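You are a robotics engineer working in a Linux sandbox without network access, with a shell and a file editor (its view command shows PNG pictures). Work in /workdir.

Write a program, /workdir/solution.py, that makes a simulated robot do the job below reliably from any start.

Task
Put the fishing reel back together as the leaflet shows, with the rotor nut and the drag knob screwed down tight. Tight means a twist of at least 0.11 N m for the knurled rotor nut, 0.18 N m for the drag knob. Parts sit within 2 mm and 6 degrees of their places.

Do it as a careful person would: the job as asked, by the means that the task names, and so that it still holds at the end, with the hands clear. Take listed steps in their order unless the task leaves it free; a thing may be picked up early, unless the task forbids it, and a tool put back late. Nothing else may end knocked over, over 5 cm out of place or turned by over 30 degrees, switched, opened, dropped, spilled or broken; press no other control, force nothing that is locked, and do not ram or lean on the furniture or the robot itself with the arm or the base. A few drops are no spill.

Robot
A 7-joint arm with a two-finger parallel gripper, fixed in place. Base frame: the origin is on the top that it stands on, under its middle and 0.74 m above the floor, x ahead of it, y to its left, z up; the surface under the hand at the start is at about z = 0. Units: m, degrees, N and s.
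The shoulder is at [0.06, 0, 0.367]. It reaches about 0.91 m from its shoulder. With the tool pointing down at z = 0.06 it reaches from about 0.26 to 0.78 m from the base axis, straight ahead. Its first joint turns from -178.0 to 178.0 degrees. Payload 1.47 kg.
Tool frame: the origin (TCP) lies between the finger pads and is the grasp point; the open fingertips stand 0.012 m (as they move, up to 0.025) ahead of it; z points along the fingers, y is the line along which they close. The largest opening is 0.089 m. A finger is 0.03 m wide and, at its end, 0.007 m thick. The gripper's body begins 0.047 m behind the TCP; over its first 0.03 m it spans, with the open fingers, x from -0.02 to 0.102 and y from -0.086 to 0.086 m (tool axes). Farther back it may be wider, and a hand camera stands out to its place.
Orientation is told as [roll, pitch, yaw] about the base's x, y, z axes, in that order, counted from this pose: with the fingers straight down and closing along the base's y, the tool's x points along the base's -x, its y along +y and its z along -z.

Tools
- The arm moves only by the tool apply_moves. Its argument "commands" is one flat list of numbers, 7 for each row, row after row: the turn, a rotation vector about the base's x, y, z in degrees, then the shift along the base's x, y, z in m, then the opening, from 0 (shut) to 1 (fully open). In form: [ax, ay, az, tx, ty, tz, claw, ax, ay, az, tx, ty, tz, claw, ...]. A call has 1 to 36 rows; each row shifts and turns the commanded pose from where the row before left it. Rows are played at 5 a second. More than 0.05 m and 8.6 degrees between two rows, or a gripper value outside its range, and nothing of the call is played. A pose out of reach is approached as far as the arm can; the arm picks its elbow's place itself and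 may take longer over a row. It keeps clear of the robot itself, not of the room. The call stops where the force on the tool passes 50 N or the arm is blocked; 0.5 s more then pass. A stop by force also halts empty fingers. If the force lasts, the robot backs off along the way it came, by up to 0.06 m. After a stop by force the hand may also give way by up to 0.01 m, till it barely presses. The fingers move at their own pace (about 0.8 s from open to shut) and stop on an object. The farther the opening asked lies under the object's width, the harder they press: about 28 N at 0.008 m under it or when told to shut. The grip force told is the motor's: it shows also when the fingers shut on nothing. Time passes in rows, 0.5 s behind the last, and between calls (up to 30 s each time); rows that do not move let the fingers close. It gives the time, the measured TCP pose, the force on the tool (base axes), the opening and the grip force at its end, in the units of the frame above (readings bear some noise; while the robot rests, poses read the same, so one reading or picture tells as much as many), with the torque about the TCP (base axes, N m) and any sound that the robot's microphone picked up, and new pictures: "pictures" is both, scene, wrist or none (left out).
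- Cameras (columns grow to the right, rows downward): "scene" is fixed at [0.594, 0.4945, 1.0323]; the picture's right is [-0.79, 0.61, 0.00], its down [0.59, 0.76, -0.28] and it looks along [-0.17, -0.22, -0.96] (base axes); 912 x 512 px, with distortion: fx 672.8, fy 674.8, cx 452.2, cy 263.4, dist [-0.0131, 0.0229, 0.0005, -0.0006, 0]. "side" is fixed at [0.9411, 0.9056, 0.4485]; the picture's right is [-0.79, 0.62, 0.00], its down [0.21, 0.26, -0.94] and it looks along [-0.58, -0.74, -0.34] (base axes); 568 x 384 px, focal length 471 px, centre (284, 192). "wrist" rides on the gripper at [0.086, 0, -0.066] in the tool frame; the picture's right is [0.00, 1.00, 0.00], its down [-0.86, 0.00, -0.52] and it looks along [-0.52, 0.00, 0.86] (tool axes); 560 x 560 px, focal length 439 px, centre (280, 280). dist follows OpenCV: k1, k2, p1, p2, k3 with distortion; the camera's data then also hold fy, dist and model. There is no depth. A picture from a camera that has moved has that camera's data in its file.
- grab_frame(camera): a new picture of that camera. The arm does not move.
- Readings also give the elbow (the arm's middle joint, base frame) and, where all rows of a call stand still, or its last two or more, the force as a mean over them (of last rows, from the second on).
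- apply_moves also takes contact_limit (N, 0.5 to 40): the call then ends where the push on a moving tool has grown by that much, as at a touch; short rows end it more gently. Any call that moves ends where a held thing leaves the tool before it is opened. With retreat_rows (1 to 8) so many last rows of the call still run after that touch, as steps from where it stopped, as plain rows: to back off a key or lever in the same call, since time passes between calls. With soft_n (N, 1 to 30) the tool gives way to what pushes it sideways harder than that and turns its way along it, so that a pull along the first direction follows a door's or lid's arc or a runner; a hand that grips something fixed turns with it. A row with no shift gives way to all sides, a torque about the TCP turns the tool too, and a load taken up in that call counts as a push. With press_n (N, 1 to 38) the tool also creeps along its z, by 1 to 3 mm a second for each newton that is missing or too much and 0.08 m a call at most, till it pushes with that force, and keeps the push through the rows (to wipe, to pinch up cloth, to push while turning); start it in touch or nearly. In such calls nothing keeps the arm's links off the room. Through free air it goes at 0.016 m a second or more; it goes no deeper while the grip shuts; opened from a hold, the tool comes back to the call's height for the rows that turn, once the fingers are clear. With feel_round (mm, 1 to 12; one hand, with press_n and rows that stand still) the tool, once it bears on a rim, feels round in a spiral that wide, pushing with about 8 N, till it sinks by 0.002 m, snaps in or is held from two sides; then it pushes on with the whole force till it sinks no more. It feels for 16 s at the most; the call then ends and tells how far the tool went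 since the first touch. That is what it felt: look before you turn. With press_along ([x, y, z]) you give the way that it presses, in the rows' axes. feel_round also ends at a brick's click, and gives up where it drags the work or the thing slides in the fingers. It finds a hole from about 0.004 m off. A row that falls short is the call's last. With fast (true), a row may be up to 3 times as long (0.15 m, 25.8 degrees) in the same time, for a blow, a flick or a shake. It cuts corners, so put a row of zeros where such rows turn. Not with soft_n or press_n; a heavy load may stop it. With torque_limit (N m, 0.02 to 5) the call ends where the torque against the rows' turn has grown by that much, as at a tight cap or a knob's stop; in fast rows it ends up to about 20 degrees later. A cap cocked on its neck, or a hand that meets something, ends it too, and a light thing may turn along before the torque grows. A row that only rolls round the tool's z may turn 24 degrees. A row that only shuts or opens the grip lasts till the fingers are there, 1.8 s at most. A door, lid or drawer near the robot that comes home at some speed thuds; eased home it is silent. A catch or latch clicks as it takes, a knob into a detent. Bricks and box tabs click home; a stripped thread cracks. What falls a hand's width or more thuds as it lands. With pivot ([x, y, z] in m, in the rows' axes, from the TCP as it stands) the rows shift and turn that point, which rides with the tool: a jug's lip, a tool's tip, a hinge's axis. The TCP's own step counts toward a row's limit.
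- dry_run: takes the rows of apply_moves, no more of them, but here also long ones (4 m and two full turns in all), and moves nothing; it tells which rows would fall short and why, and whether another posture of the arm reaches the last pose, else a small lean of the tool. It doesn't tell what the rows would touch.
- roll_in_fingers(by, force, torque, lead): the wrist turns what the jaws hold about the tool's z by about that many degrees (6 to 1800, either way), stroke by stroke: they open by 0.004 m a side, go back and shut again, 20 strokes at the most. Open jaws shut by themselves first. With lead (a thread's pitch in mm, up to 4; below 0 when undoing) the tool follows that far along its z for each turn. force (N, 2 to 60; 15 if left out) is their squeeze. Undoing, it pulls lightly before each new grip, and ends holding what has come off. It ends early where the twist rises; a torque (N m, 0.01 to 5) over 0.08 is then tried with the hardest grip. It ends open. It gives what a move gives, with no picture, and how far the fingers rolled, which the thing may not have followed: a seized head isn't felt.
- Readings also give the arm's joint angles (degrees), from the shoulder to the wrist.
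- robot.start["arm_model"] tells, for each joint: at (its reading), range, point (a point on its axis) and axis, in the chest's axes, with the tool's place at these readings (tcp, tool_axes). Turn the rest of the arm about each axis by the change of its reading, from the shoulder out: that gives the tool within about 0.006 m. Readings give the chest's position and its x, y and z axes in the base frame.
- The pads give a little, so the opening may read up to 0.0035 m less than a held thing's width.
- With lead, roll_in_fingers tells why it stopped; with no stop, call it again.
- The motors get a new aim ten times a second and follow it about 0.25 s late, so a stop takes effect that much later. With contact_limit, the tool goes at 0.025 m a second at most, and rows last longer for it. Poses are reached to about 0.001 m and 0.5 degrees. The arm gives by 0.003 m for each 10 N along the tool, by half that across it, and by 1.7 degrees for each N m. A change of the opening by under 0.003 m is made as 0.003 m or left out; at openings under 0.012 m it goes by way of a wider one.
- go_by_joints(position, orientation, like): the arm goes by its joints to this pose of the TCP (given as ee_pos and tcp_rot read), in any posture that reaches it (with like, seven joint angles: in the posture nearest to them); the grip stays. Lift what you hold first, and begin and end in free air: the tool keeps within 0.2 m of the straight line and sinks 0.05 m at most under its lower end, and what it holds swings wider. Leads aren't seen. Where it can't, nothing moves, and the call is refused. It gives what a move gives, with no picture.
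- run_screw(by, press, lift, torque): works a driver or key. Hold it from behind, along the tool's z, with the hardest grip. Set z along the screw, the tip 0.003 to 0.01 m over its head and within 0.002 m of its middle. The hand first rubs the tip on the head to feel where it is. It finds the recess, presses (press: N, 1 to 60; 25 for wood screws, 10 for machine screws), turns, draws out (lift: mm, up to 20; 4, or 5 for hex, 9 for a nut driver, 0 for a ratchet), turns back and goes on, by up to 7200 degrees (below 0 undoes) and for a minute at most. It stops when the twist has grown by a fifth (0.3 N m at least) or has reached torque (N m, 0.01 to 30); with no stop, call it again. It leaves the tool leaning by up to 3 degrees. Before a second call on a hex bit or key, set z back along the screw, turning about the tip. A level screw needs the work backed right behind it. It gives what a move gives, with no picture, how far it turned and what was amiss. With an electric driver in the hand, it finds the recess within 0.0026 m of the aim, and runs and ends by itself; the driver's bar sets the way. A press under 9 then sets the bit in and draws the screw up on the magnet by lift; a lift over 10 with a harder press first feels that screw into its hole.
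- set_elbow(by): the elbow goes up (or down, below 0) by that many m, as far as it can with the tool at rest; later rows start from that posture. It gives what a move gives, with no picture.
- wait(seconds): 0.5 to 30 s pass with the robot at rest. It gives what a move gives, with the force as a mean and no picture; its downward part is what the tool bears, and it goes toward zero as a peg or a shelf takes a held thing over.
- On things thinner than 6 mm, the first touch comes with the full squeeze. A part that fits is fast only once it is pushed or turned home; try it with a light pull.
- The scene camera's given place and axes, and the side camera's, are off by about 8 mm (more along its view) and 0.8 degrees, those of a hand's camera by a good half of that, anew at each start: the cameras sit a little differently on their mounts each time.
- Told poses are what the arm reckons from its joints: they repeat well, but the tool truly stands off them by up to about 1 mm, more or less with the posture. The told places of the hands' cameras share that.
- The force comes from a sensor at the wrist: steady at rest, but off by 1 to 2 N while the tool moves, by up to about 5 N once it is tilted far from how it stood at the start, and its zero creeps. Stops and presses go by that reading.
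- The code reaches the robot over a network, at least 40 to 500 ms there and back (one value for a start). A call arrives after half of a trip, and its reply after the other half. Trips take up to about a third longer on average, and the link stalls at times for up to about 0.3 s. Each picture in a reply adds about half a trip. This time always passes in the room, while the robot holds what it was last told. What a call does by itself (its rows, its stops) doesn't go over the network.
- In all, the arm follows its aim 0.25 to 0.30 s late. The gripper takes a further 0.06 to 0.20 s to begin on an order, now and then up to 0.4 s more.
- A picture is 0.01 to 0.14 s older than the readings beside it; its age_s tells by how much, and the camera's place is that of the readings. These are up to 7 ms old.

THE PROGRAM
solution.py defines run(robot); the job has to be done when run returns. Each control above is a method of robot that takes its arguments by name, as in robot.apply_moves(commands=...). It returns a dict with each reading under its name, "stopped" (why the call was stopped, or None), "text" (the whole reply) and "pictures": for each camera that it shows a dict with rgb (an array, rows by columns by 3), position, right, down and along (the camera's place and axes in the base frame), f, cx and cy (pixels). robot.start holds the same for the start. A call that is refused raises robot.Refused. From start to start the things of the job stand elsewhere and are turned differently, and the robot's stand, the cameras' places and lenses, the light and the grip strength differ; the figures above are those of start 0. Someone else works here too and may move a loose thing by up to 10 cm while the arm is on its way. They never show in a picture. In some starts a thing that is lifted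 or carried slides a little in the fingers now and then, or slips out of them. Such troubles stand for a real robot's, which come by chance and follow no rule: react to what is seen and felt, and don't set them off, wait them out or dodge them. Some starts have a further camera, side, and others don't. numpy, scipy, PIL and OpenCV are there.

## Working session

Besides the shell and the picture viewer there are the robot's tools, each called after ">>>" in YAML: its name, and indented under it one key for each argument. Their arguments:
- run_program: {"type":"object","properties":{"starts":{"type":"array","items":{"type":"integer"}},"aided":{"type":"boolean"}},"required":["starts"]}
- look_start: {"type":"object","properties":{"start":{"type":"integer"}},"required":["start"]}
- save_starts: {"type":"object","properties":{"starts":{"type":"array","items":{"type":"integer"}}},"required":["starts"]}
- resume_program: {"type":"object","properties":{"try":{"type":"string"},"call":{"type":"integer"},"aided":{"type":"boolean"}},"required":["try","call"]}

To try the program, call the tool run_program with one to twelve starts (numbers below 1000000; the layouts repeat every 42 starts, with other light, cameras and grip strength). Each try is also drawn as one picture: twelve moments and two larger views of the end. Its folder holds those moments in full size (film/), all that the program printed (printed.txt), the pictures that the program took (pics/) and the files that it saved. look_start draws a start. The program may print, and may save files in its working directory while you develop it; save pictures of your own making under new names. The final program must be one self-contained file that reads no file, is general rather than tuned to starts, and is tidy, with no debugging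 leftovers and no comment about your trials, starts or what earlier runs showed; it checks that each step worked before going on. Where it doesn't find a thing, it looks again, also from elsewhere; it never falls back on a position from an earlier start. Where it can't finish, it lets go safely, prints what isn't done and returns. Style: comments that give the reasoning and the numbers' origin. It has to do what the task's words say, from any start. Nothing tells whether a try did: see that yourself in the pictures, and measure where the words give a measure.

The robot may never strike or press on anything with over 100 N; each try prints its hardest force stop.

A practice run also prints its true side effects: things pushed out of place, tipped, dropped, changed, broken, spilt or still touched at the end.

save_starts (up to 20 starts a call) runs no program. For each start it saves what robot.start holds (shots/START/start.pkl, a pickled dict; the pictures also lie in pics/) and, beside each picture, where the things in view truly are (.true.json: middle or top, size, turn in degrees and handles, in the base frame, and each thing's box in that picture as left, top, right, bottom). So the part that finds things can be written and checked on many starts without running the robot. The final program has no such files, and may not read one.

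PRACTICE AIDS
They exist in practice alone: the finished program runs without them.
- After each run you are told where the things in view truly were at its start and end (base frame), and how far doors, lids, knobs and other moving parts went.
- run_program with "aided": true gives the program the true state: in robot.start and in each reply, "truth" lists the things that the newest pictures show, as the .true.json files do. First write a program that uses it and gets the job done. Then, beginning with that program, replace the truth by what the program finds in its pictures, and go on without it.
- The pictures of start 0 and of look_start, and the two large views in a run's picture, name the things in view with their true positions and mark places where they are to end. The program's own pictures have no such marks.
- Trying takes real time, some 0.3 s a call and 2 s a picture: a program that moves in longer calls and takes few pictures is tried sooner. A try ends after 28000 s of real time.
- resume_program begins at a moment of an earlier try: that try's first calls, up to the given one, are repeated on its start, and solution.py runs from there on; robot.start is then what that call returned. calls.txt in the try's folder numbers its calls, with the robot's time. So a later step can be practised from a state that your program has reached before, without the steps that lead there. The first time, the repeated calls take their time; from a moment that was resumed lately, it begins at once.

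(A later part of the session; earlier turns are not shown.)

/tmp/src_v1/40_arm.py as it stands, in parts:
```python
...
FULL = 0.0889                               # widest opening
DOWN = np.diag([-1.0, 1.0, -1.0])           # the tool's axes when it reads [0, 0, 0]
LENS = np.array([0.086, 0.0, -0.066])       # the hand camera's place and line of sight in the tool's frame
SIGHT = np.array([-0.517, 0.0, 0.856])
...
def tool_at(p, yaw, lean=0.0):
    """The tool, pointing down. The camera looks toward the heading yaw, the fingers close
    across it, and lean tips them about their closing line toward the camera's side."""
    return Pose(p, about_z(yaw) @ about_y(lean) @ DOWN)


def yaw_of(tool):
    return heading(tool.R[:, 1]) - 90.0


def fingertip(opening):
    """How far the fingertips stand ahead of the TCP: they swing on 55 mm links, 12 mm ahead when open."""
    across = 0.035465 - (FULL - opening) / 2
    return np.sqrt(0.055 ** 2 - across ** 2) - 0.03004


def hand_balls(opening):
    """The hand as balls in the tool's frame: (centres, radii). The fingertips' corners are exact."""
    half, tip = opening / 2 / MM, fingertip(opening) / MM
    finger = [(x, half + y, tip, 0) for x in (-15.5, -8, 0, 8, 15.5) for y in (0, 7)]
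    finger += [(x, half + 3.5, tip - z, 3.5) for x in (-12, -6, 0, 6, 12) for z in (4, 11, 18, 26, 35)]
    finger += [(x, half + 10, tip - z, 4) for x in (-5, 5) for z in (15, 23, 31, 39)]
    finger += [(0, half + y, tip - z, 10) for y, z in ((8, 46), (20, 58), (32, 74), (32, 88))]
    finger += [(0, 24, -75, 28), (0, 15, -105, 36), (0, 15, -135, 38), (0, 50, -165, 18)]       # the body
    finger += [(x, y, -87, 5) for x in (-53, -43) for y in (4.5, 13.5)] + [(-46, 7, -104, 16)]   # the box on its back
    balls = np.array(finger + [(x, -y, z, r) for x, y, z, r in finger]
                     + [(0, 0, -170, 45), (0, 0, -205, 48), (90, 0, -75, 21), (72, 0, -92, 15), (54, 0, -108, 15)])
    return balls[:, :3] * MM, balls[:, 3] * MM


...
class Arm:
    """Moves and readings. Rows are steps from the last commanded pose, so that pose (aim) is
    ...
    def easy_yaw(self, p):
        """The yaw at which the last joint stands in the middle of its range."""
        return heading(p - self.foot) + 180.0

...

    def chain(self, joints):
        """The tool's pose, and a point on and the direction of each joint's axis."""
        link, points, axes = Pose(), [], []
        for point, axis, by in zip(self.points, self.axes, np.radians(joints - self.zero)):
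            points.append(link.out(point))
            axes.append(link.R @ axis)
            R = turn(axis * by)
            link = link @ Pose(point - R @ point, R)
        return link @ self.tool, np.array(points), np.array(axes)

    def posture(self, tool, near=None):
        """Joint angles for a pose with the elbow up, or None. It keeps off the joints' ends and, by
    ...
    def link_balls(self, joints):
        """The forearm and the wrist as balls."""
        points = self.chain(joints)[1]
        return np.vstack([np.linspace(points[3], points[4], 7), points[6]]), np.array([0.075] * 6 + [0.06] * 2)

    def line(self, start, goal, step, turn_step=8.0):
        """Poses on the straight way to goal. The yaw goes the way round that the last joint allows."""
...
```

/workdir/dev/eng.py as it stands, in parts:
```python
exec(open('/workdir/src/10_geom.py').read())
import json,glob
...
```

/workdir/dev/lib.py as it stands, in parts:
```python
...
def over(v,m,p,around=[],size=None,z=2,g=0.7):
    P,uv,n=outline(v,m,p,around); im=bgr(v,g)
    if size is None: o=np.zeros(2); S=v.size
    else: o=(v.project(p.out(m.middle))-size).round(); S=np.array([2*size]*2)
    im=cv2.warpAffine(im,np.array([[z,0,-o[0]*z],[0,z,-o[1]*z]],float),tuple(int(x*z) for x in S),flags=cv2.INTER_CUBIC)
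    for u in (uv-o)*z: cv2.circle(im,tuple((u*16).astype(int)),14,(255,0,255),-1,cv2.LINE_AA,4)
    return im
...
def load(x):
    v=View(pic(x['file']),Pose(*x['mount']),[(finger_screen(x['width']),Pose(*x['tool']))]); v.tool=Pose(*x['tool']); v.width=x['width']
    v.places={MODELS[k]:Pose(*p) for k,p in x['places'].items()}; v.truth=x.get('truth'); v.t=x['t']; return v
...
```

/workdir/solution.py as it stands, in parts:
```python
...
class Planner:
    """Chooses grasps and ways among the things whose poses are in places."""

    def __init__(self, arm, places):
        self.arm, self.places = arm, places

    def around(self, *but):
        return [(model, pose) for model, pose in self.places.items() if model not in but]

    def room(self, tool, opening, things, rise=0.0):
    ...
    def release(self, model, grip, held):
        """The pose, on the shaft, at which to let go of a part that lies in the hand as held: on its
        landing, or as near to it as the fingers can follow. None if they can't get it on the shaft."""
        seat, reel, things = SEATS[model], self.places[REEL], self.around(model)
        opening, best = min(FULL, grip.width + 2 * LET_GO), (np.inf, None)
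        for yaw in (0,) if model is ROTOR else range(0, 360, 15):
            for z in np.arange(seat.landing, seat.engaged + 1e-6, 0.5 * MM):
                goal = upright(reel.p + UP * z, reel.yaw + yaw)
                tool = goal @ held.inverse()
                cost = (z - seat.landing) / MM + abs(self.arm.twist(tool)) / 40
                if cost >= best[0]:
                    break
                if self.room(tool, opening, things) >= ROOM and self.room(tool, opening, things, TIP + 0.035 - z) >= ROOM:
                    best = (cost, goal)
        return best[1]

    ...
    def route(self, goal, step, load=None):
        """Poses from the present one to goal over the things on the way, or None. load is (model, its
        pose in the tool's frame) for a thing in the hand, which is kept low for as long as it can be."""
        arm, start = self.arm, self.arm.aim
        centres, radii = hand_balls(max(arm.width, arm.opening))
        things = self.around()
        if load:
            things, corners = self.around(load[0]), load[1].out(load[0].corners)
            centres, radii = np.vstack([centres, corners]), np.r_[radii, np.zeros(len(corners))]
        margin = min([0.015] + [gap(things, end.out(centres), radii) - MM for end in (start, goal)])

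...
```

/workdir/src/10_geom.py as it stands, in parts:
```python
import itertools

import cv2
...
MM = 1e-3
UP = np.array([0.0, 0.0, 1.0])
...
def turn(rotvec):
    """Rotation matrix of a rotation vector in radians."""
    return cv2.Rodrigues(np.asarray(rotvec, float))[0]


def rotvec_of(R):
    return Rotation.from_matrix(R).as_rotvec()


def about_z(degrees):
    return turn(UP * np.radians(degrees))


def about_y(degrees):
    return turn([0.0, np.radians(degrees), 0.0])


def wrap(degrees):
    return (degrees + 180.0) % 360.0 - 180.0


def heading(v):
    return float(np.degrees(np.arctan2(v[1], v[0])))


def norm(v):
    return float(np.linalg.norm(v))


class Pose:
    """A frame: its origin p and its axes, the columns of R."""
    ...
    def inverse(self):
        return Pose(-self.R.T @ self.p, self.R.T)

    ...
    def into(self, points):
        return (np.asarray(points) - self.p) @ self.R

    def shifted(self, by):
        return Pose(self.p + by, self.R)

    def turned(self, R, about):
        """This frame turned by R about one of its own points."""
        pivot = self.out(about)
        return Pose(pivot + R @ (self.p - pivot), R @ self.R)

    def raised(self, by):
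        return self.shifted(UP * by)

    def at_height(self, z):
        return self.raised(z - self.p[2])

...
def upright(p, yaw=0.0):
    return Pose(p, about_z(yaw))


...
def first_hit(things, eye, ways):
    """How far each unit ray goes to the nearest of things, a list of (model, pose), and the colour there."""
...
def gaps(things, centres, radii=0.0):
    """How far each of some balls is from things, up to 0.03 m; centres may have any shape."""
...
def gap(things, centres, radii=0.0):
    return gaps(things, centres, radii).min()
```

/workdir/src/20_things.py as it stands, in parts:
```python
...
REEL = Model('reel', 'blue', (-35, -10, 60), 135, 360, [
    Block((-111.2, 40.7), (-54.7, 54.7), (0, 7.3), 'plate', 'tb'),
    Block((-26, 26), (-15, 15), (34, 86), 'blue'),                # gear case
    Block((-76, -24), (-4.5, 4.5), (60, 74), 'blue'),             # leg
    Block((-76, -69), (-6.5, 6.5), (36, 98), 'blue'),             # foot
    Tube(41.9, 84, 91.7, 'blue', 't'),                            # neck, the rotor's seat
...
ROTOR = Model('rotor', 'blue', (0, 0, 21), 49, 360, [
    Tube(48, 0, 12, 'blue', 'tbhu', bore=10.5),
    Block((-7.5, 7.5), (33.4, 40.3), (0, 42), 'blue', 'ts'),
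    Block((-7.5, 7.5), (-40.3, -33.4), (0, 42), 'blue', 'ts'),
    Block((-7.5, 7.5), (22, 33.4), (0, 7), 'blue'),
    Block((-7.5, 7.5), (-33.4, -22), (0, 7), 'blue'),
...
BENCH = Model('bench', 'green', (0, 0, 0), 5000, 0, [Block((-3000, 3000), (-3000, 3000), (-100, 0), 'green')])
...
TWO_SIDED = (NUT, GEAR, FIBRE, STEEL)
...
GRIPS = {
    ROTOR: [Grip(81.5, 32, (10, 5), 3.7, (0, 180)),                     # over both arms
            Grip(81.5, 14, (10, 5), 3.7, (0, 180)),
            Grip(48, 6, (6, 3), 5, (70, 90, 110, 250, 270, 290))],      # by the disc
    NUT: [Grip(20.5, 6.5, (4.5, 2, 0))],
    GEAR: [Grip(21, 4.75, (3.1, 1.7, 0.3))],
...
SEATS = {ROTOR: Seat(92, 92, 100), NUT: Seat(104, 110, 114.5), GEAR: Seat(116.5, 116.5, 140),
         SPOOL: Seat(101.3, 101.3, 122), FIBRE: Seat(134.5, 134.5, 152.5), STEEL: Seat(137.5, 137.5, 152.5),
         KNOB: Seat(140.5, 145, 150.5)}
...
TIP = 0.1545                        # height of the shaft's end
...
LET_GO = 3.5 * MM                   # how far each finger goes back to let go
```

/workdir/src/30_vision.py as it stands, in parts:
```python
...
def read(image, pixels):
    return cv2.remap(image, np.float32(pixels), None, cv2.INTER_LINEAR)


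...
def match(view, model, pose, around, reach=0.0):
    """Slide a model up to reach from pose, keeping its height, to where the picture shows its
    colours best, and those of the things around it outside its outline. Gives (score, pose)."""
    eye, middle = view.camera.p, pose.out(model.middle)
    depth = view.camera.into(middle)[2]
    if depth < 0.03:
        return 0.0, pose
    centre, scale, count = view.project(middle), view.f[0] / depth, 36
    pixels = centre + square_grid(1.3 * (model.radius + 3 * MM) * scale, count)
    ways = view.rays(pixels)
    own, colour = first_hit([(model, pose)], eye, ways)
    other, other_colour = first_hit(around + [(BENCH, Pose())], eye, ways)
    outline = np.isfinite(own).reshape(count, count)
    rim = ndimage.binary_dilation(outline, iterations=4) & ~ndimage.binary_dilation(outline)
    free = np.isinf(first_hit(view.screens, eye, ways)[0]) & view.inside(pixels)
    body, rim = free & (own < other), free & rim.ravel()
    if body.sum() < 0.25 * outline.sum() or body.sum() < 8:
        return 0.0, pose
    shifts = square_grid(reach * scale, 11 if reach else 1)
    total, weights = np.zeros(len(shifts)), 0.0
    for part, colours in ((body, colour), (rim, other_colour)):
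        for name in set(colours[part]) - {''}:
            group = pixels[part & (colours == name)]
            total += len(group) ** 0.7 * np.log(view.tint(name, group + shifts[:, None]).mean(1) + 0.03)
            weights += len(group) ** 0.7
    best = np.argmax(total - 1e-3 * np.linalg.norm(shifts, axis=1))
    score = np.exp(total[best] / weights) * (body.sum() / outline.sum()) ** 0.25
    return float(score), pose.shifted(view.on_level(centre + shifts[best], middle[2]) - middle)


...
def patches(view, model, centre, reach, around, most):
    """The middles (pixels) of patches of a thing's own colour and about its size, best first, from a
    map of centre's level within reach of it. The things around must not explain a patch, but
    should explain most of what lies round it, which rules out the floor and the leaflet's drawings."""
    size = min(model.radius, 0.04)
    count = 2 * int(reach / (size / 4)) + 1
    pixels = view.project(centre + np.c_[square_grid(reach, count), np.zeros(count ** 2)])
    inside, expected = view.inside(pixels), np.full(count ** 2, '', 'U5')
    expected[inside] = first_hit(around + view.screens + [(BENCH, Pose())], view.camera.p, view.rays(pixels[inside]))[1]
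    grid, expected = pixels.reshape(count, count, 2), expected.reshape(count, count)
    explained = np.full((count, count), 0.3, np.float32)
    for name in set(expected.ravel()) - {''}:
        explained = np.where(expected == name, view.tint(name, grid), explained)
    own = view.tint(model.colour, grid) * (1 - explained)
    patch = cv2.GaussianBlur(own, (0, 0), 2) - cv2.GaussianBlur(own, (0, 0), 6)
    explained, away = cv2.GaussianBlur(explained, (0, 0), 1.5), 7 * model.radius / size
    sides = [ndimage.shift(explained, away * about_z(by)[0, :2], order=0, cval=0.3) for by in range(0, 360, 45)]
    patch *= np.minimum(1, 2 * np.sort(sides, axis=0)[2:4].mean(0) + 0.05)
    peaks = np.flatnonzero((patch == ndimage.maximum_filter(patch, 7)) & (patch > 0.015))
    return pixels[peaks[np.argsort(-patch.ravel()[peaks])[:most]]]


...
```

View /workdir/dev/m.png

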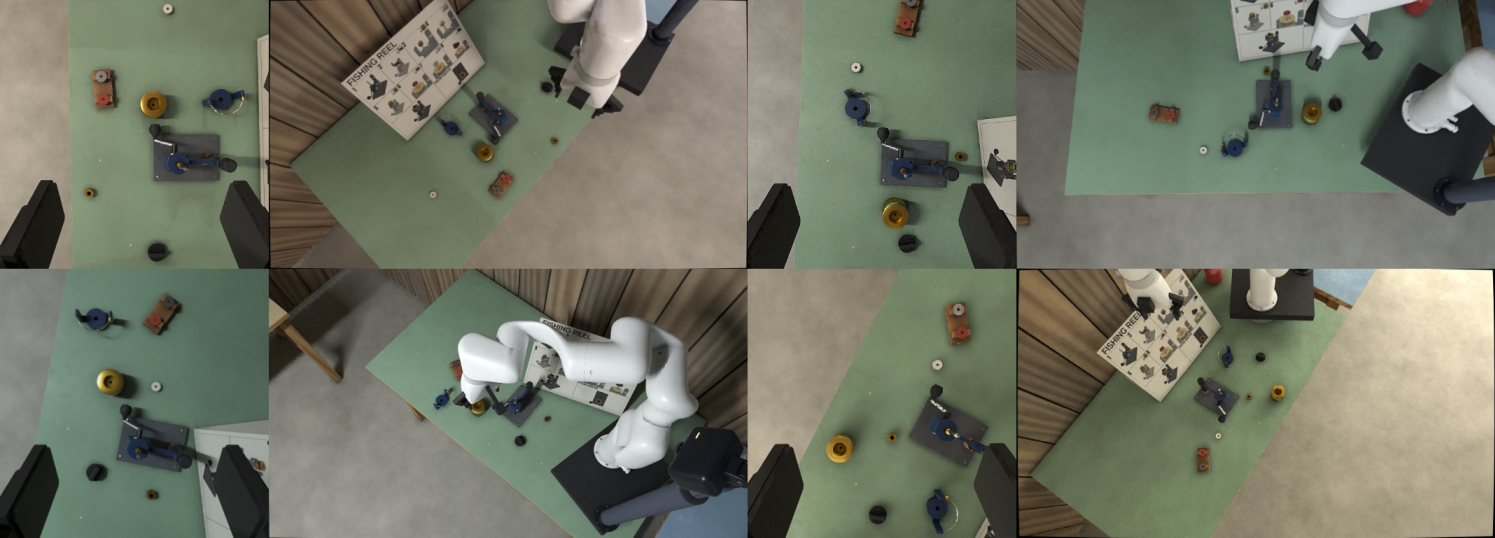

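```bash
cd /workdir && cat > src/50_plan.py <<'E'


# ------------------------------------------------------------------ planning

HOVER = 0.11        # this far back from a grasp, the thing is in the middle of the picture, 0.2 m from the lens
ROOM = 1.5 * MM     # least gap between the hand and other things: three times the arm's scatter
LEANS = range(-32, 57, 8)   # beyond these the camera, or the box on the hand's back, comes down to the bench
FLIP = turn([np.pi, 0, 0])


def hand_gaps(things, origins, axes, opening):
    """The hand's least gap to things, for each of many poses."""
    centres, radii = hand_balls(opening)
    return gaps(things, centres @ np.swapaxes(axes, -1, -2) + np.asarray(origins)[..., None, :], radii).min(-1)


class Grasp:
    """A planned hold on a part at pose. way leads back out from it. With feel, the fingertips
    go down until they touch what the part lies on. A direct grasp can take it on to the shaft."""

    def __init__(self, part, pose, grip, tool, feel):
        self.part, self.pose, self.grip, self.tool, self.feel = part, pose, grip, tool, feel
        self.held = tool.inverse() @ pose
        self.opening, self.way, self.direct = FULL, UP, True

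    def follow(self, seen):
        """Move with the part to where a closer look has shown it."""
        spin = about_z(wrap(seen.yaw - self.pose.yaw) if self.grip.yaws else 0.0)
        self.pose = Pose(seen.p, spin @ self.pose.R)
        self.tool, self.way = self.pose @ self.held.inverse(), spin @ self.way


class Planner:
    """Chooses grasps and ways among the things whose poses are in places."""

    def __init__(self, arm, places):
        self.arm, self.places = arm, places

    def around(self, *but):
        return [(model, pose) for model, pose in self.places.items() if model not in but]

    def passable(self, tool, opening, things, way=np.zeros(3), room=ROOM):
        """Whether the arm reaches a pose and can go on by way from there, keeping room from things."""
        steps = np.linspace(0, 1, int(norm(way) / 0.008) + 2)[:, None] * way
        if hand_gaps(things, tool.p + steps, tool.R, opening).min() < room:
            return False
        postures = (self.arm.posture(tool.shifted(step)) for step in steps[[0, -1]])
        return all(joints is not None and gap(things, *self.arm.link_balls(joints)) > room for joints in postures)

    def shapes(self, part, pose):
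        """The ways to take a part between the pads: (cost, pose, grip, tool's origin, tool's axes, feel).
        Leaning lengthens the reach; holding the part off the pads' middle gets them past a
        neighbour, or their corner off the bench."""
        for rank, grip in enumerate(GRIPS[part]):
            tip, point = fingertip(grip.width), pose.out(UP * grip.level)
            holds = [(abs(lean) + abs(offset) + 2 * (grip.bites[0] - bite) / MM, lean, offset, bite, False)
                     for lean in LEANS for offset in (0, 5, -5, 8, -8, 11, -11) for bite in grip.bites
                     if abs(offset) + bite / MM * abs(np.sin(np.radians(lean))) < 12.5]
            if grip.level < 2 * MM and pose.tilt < 8:
                # A washer on a flat top needs all the depth there is; no corner may stand more than 0.7 mm lower.
                holds += [(30 + abs(lean) + abs(offset), lean, offset, -0.2 * MM - abs(lean) * 0.08 * MM, True)
                          for lean, offset in [(0, offset) for offset in (0, 5, -5, 8, -8, 11, -11)] + [(8, -11), (-8, 11)]]
            for yaw in grip.yaws or range(0, 360, 15):
                closing = pose.R @ about_z(yaw)[:, 1]
                roll = np.degrees(np.arcsin(np.clip(closing[2], -1, 1)))
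                if abs(roll) > 35:
                    continue
                level = about_z(heading(closing) - 90) @ turn([np.radians(roll), 0, 0])
                axes = {lean: level @ about_y(lean) @ DOWN for lean in LEANS}
                extra = 25 * rank + 1.5 * abs(roll) + abs(wrap(heading(closing) - 90 - self.arm.easy_yaw(point))) / 30
                for cost, lean, offset, bite, feel in holds:
                    yield cost + extra, pose, grip, point - axes[lean] @ (offset * MM, 0, tip - bite), axes[lean], feel

    def grasps(self, part):
        """The grasps at which the hand has room, open and shut: (cost, grasp), cheapest first."""
        pose, things = self.places[part], self.around(part)
        poses = [pose, pose.turned(pose.R @ FLIP @ pose.R.T, part.middle)] if part in TWO_SIDED else [pose]
        shapes = [shape for lying in poses if lying.tilt < 125 or part not in TWO_SIDED
                  for shape in self.shapes(part, lying) if self.arm.in_reach(shape[3], shape[4])]
        shapes.sort(key=lambda shape: shape[0])
        middle, queue, order = pose.out(part.middle), [], itertools.count()
        for first in range(0, len(shapes), 300):
            for grip in GRIPS[part]:
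                batch = [shape for shape in shapes[first:first + 300] if shape[2] is grip]
                if not batch:
                    continue
                costs, lyings, _, origins, axes, feels = map(np.array, zip(*batch))
                sights = origins + axes @ (LENS - HOVER * UP) - middle
                far = np.linalg.norm(sights, axis=1)
                costs = costs + 15 * (first_hit(things, middle, sights / far[:, None])[0] < far)
                shut = hand_gaps(things, origins, axes, grip.width)
                for slack, extra in ((grip.slack, 0), (2.5 * MM, 6)):
                    opening = min(FULL, grip.width + 2 * slack)
                    room = hand_gaps(things, origins, axes, opening)
                    fits = np.minimum.reduce([room, shut, hand_gaps([(part, pose)], origins, axes, opening)]) >= ROOM
                    for i in np.flatnonzero(fits):
                        grasp = Grasp(part, lyings[i], grip, Pose(origins[i], axes[i]), feels[i])
                        grasp.opening = opening
                        heapq.heappush(queue, (costs[i] + extra + 4 * max(0.0, 5 - room[i] / MM), next(order), grasp))
            while queue and (first + 300 >= len(shapes) or queue[0][0] <= shapes[first + 300][0]):
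                yield heapq.heappop(queue)[::2]

    def find_way(self, grasp):
        """Whether hand and part can get out, along the fingers or else straight up; sets the grasp's way."""
        things, corners = self.around(grasp.part), grasp.pose.out(grasp.part.corners)
        touching = min(0.0, gap(things, corners)) - MM
        for way in (-grasp.tool.R[:, 2], UP):
            if (gap(things, corners + np.arange(0, HOVER, 0.005)[:, None, None] * way) > touching
                    and self.passable(grasp.tool, grasp.opening, self.around(), HOVER * way, MM)):
                grasp.way = way
                return True
        return False

    def grasp(self, part, failed=()):
        """The best direct grasp, or else the one that can lay the part down flattest, or None.
        Grasps much like the tool poses in failed are passed over."""
        fits, others = {}, []
        for cost, grasp in self.grasps(part):
            if any(norm(grasp.tool.p - tool.p) < 0.02 and norm(rotvec_of(grasp.tool.R @ tool.R.T)) < 0.4 for tool in failed):
                continue
            held = grasp.held
            kind = (grasp.grip, *(held.p / MM).round(), *held.R[:, 0 if part is ROTOR else 2].round(2))
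            if kind not in fits:
                fits[kind] = self.release(part, grasp.grip, held) is not None, self.laid_down(part, grasp.grip, held)
            direct, laid = fits[kind]
            if direct and self.find_way(grasp):
                return grasp
            if not direct and laid and laid[1].tilt < max(20, grasp.pose.tilt - 45):
                others.append((cost / 4 + laid[0], grasp))
        for _, grasp in sorted(others, key=lambda other: other[0]):
            if self.find_way(grasp):
                grasp.direct = False
                return grasp
        return None

    def release(self, part, grip, held):
        """The pose, on the shaft, at which to let go of a part that lies in the hand as held: on its
        landing, or as near to it as the fingers can follow. None if they can't get it on the shaft."""
        seat, reel, things = SEATS[part], self.places[REEL], self.around(part)
        opening, best = min(FULL, grip.width + 2 * LET_GO), (np.inf, None)
        goals = [upright(reel.p + UP * seat.engaged, reel.yaw + yaw) for yaw in range(0, 360, 360 if part is ROTOR else 15)]
        tools = [goal @ held.inverse() for goal in goals]
        if -tools[0].R[2, 2] < np.cos(np.radians(max(LEANS) + 4)):
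            return None
        rooms = hand_gaps(things, [tool.p for tool in tools], np.array([tool.R for tool in tools]), opening)
        depths = np.arange(0, seat.engaged - seat.landing + 1e-6, 0.5 * MM)
        for i in sorted(np.flatnonzero(rooms >= ROOM), key=lambda i: abs(self.arm.twist(tools[i]))):
            free = np.minimum.accumulate(hand_gaps(things, tools[i].p - depths[:, None] * UP, tools[i].R, opening)) >= ROOM
            depth = depths[free][-1]
            cost = (depths[-1] - depth) / MM + abs(self.arm.twist(tools[i])) / 40
            if cost < best[0] and self.passable(tools[i].raised(-depth), opening, things, UP * (TIP + 0.035 - seat.engaged + depth)):
                best = (cost, goals[i].raised(-depth))
            if best[0] <= abs(self.arm.twist(tools[i])) / 40:
                break
        return best[1]

    @staticmethod
    def laid_down(part, grip, held):
        """How to lay a held part on the bench as flat as can be, the fingers leaving it 8 mm over it
        at most: (cost, its pose over the origin, for a tool with yaw 0), or None."""
        options = []
        for lean in LEANS:
            tool = tool_at((0, 0, 0), 0, lean)
            pose = tool @ held
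            lowest = pose.out(part.corners)[:, 2].min()
            centres, radii = hand_balls(grip.width)
            drop = max(0.0, lowest + ROOM - (tool.out(centres)[:, 2] - radii).min())
            if drop <= 8 * MM:
                options.append((pose.tilt + 2 * drop / MM, pose.shifted(UP * (drop - lowest) - pose.out(part.middle) * (1, 1, 0))))
        return min(options, key=lambda option: option[0], default=None)

    def lay_down(self, part, grip, held, spots):
        """Tool poses that lay a held part on a free one of spots, the nearest first."""
        laid, things = self.laid_down(part, grip, held), self.around(part, BENCH)
        for spot in sorted(spots, key=lambda spot: norm(spot - self.arm.aim.p)) if laid else ():
            for twist in (0, 90, -90, 170) if gap(things, spot[None], 0.06) > 0 else ():
                tool = upright(spot, self.arm.easy_yaw(spot) + twist) @ laid[1] @ held.inverse()
                if self.passable(tool, FULL, things, UP * HOVER, 0.012):
                    yield tool

    def lookouts(self, point, far):
        """Tool poses from which the hand camera sees a point from so far; none behind the leaflet's line."""
        things = self.around()
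        for lean, twist in itertools.product((20, 0, 40, -20), (0, 60, -60, 120, -120, 170)):
            tool = tool_at((0, 0, 0), self.arm.easy_yaw(point) + twist, lean)
            tool = tool.shifted(point - tool.out(LENS + far * SIGHT))
            sight = (point - tool.out(LENS)) / far
            if (self.places[REEL].into(tool.p)[0] > -0.27 and first_hit(things, tool.out(LENS), sight[None])[0][0] > far - 0.012
                    and self.passable(tool, FULL, things, room=0.015)):
                yield tool

    def route(self, goal, step, load=None):
        """Poses from the present one to goal over the things on the way, or None. load is (model, its
        pose in the tool's frame) for a thing in the hand, which is kept low for as long as it can be."""
        arm, start = self.arm, self.arm.aim
        centres, radii = hand_balls(max(arm.width, arm.opening))
        things = self.around()
        if load:
            things, corners = self.around(load[0]), load[1].out(load[0].corners)
            centres, radii = np.vstack([centres, corners]), np.r_[radii, np.zeros(len(corners))]
        margin = min([0.015] + [gap(things, end.out(centres), radii) - MM for end in (start, goal)])

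        def lowest(tool, floor):
            z = 0.45
            while z > floor:
                spare = gap(things, tool.at_height(z).out(centres), radii) - margin
                if spare < MM:
                    return z
                z -= min(spare, 0.025)
            return floor

        def easier(tool):
            out = (tool.p - arm.foot) * (1, 1, 0)
            return tool_at(tool.p + out * (np.clip(norm(out), 0.36, 0.6) / norm(out) - 1), yaw_of(tool))

        for corners, floor in itertools.product(([start, goal], [start, easier(start), easier(goal), goal]), (0, 0.2, 0.3)):
            track = [start] + [t for a, b in zip(corners, corners[1:]) for t in arm.line(a, b, 0.6 * step, 7)]
            need = np.array([lowest(t, max(floor, min(start.p[2], goal.p[2]) if load else t.p[2])) for t in track])
            need[[0, -1]] = np.maximum(need[[0, -1]], (start.p[2], goal.p[2]))
            need = np.minimum(np.maximum.accumulate(need), np.maximum.accumulate(need[::-1])[::-1])     # no dips
            apart = np.abs(np.subtract.outer(range(len(need)), range(len(need))))
            track = [t.at_height(z) for t, z in zip(track, (need - 0.8 * step * apart).max(1))]         # no steps
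            path = arm.line(start, track[0], step) + track[1:] + arm.line(track[-1], goal, step)
            joints = None
            for tool in path:
                joints = arm.posture(tool, joints) if gap(things, tool.out(centres), radii) >= margin - MM else None
                if joints is None or gap(things, *arm.link_balls(joints)) < 0.005:
                    break
            else:
                return path
        return None
E
python3 - <<'E'
import re
p='/workdir/src/10_geom.py'; s=open(p).read()
s=s.replace("import itertools\n","import functools\nimport heapq\nimport itertools\n",1); open(p,'w').write(s)
p='/workdir/src/40_arm.py'; s=open(p).read()
s=s.replace("def hand_balls(opening):","@functools.lru_cache\ndef hand_balls(opening):")
s=s.replace('''    def chain(self, joints):''','''    def in_reach(self, origin, axes):
        """A quick test before posture: the sixth joint, 0.247 m behind the TCP and 0.076 m
        to its side, has to come within 0.645 m of the shoulder."""
        to_wrist = origin - 0.247 * axes[:, 2] - self.points[1] * UP - self.foot
        along = to_wrist @ axes[:, 2]
        return np.hypot(along, np.sqrt(to_wrist @ to_wrist - along ** 2) - 0.076) < 0.645

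    def chain(self, joints):''')
open(p,'w').write(s)
p='/workdir/src/30_vision.py'; s=open(p).read()
s=s.replace("around + [(BENCH, Pose())]","around").replace("around + view.screens + [(BENCH, Pose())]","around + view.screens")
open(p,'w').write(s)
E
grep -n "BENCH" src/*.py
cat > /tmp/a.py <<'E'
exec(open('/workdir/dev/lib.py').read())
class Rb: pass
rb=Rb(); rb.start=start(0); a=Arm(rb); print(a.points, a.foot, a.zero, a.limits)
rng=np.random.default_rng(0); n=0; bad=0; miss=0
for i in range(600):
    t=tool_at(about_z(rng.uniform(-60,60))@(rng.uniform(.55,.95),0,0)+UP*rng.uniform(0.02,.2),rng.uniform(0,360),rng.choice(LEANS))
    r=a.in_reach(t.p,t.R); j=a.posture(t) is not None
    n+=j; bad+= j and not r; miss+= r and not j
print(n,bad,miss)
E
mv src/60_job.py /tmp/60_old.py; python3 /tmp/a.py
```

```text
src/20_things.py:63:BENCH = Model('bench', 'green', (0, 0, 0), 5000, 0, [Block((-3000, 3000), (-3000, 3000), (-100, 0), 'green')])
src/50_plan.py:174:        laid, things = self.laid_down(part, grip, held), self.around(part, BENCH)
src/60_job.py:99:                and gap(things + [(BENCH, Pose())], pose.p[None], np.zeros(1)) < MM
[[ 0.06    0.      0.367 ]
 [ 0.06    0.      0.367 ]
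 [ 0.0924  0.2236  0.5536]
 [ 0.1375  0.2028  0.5706]
 [ 0.4061 -0.0216  0.5985]
 [ 0.4061 -0.0216  0.5985]
 [ 0.4562 -0.0788  0.5014]] [0.06 0.   0.  ] [-98.25 -50.45  65.1  123.4   44.56  85.46 131.15] [[-175.  175.]
 [-116.  118.]
 [-175.  175.]
 [  -3.  181.]
 [-175.  175.]
 [ -95.  178.]
 [-175.  175.]]
298 0 10
```

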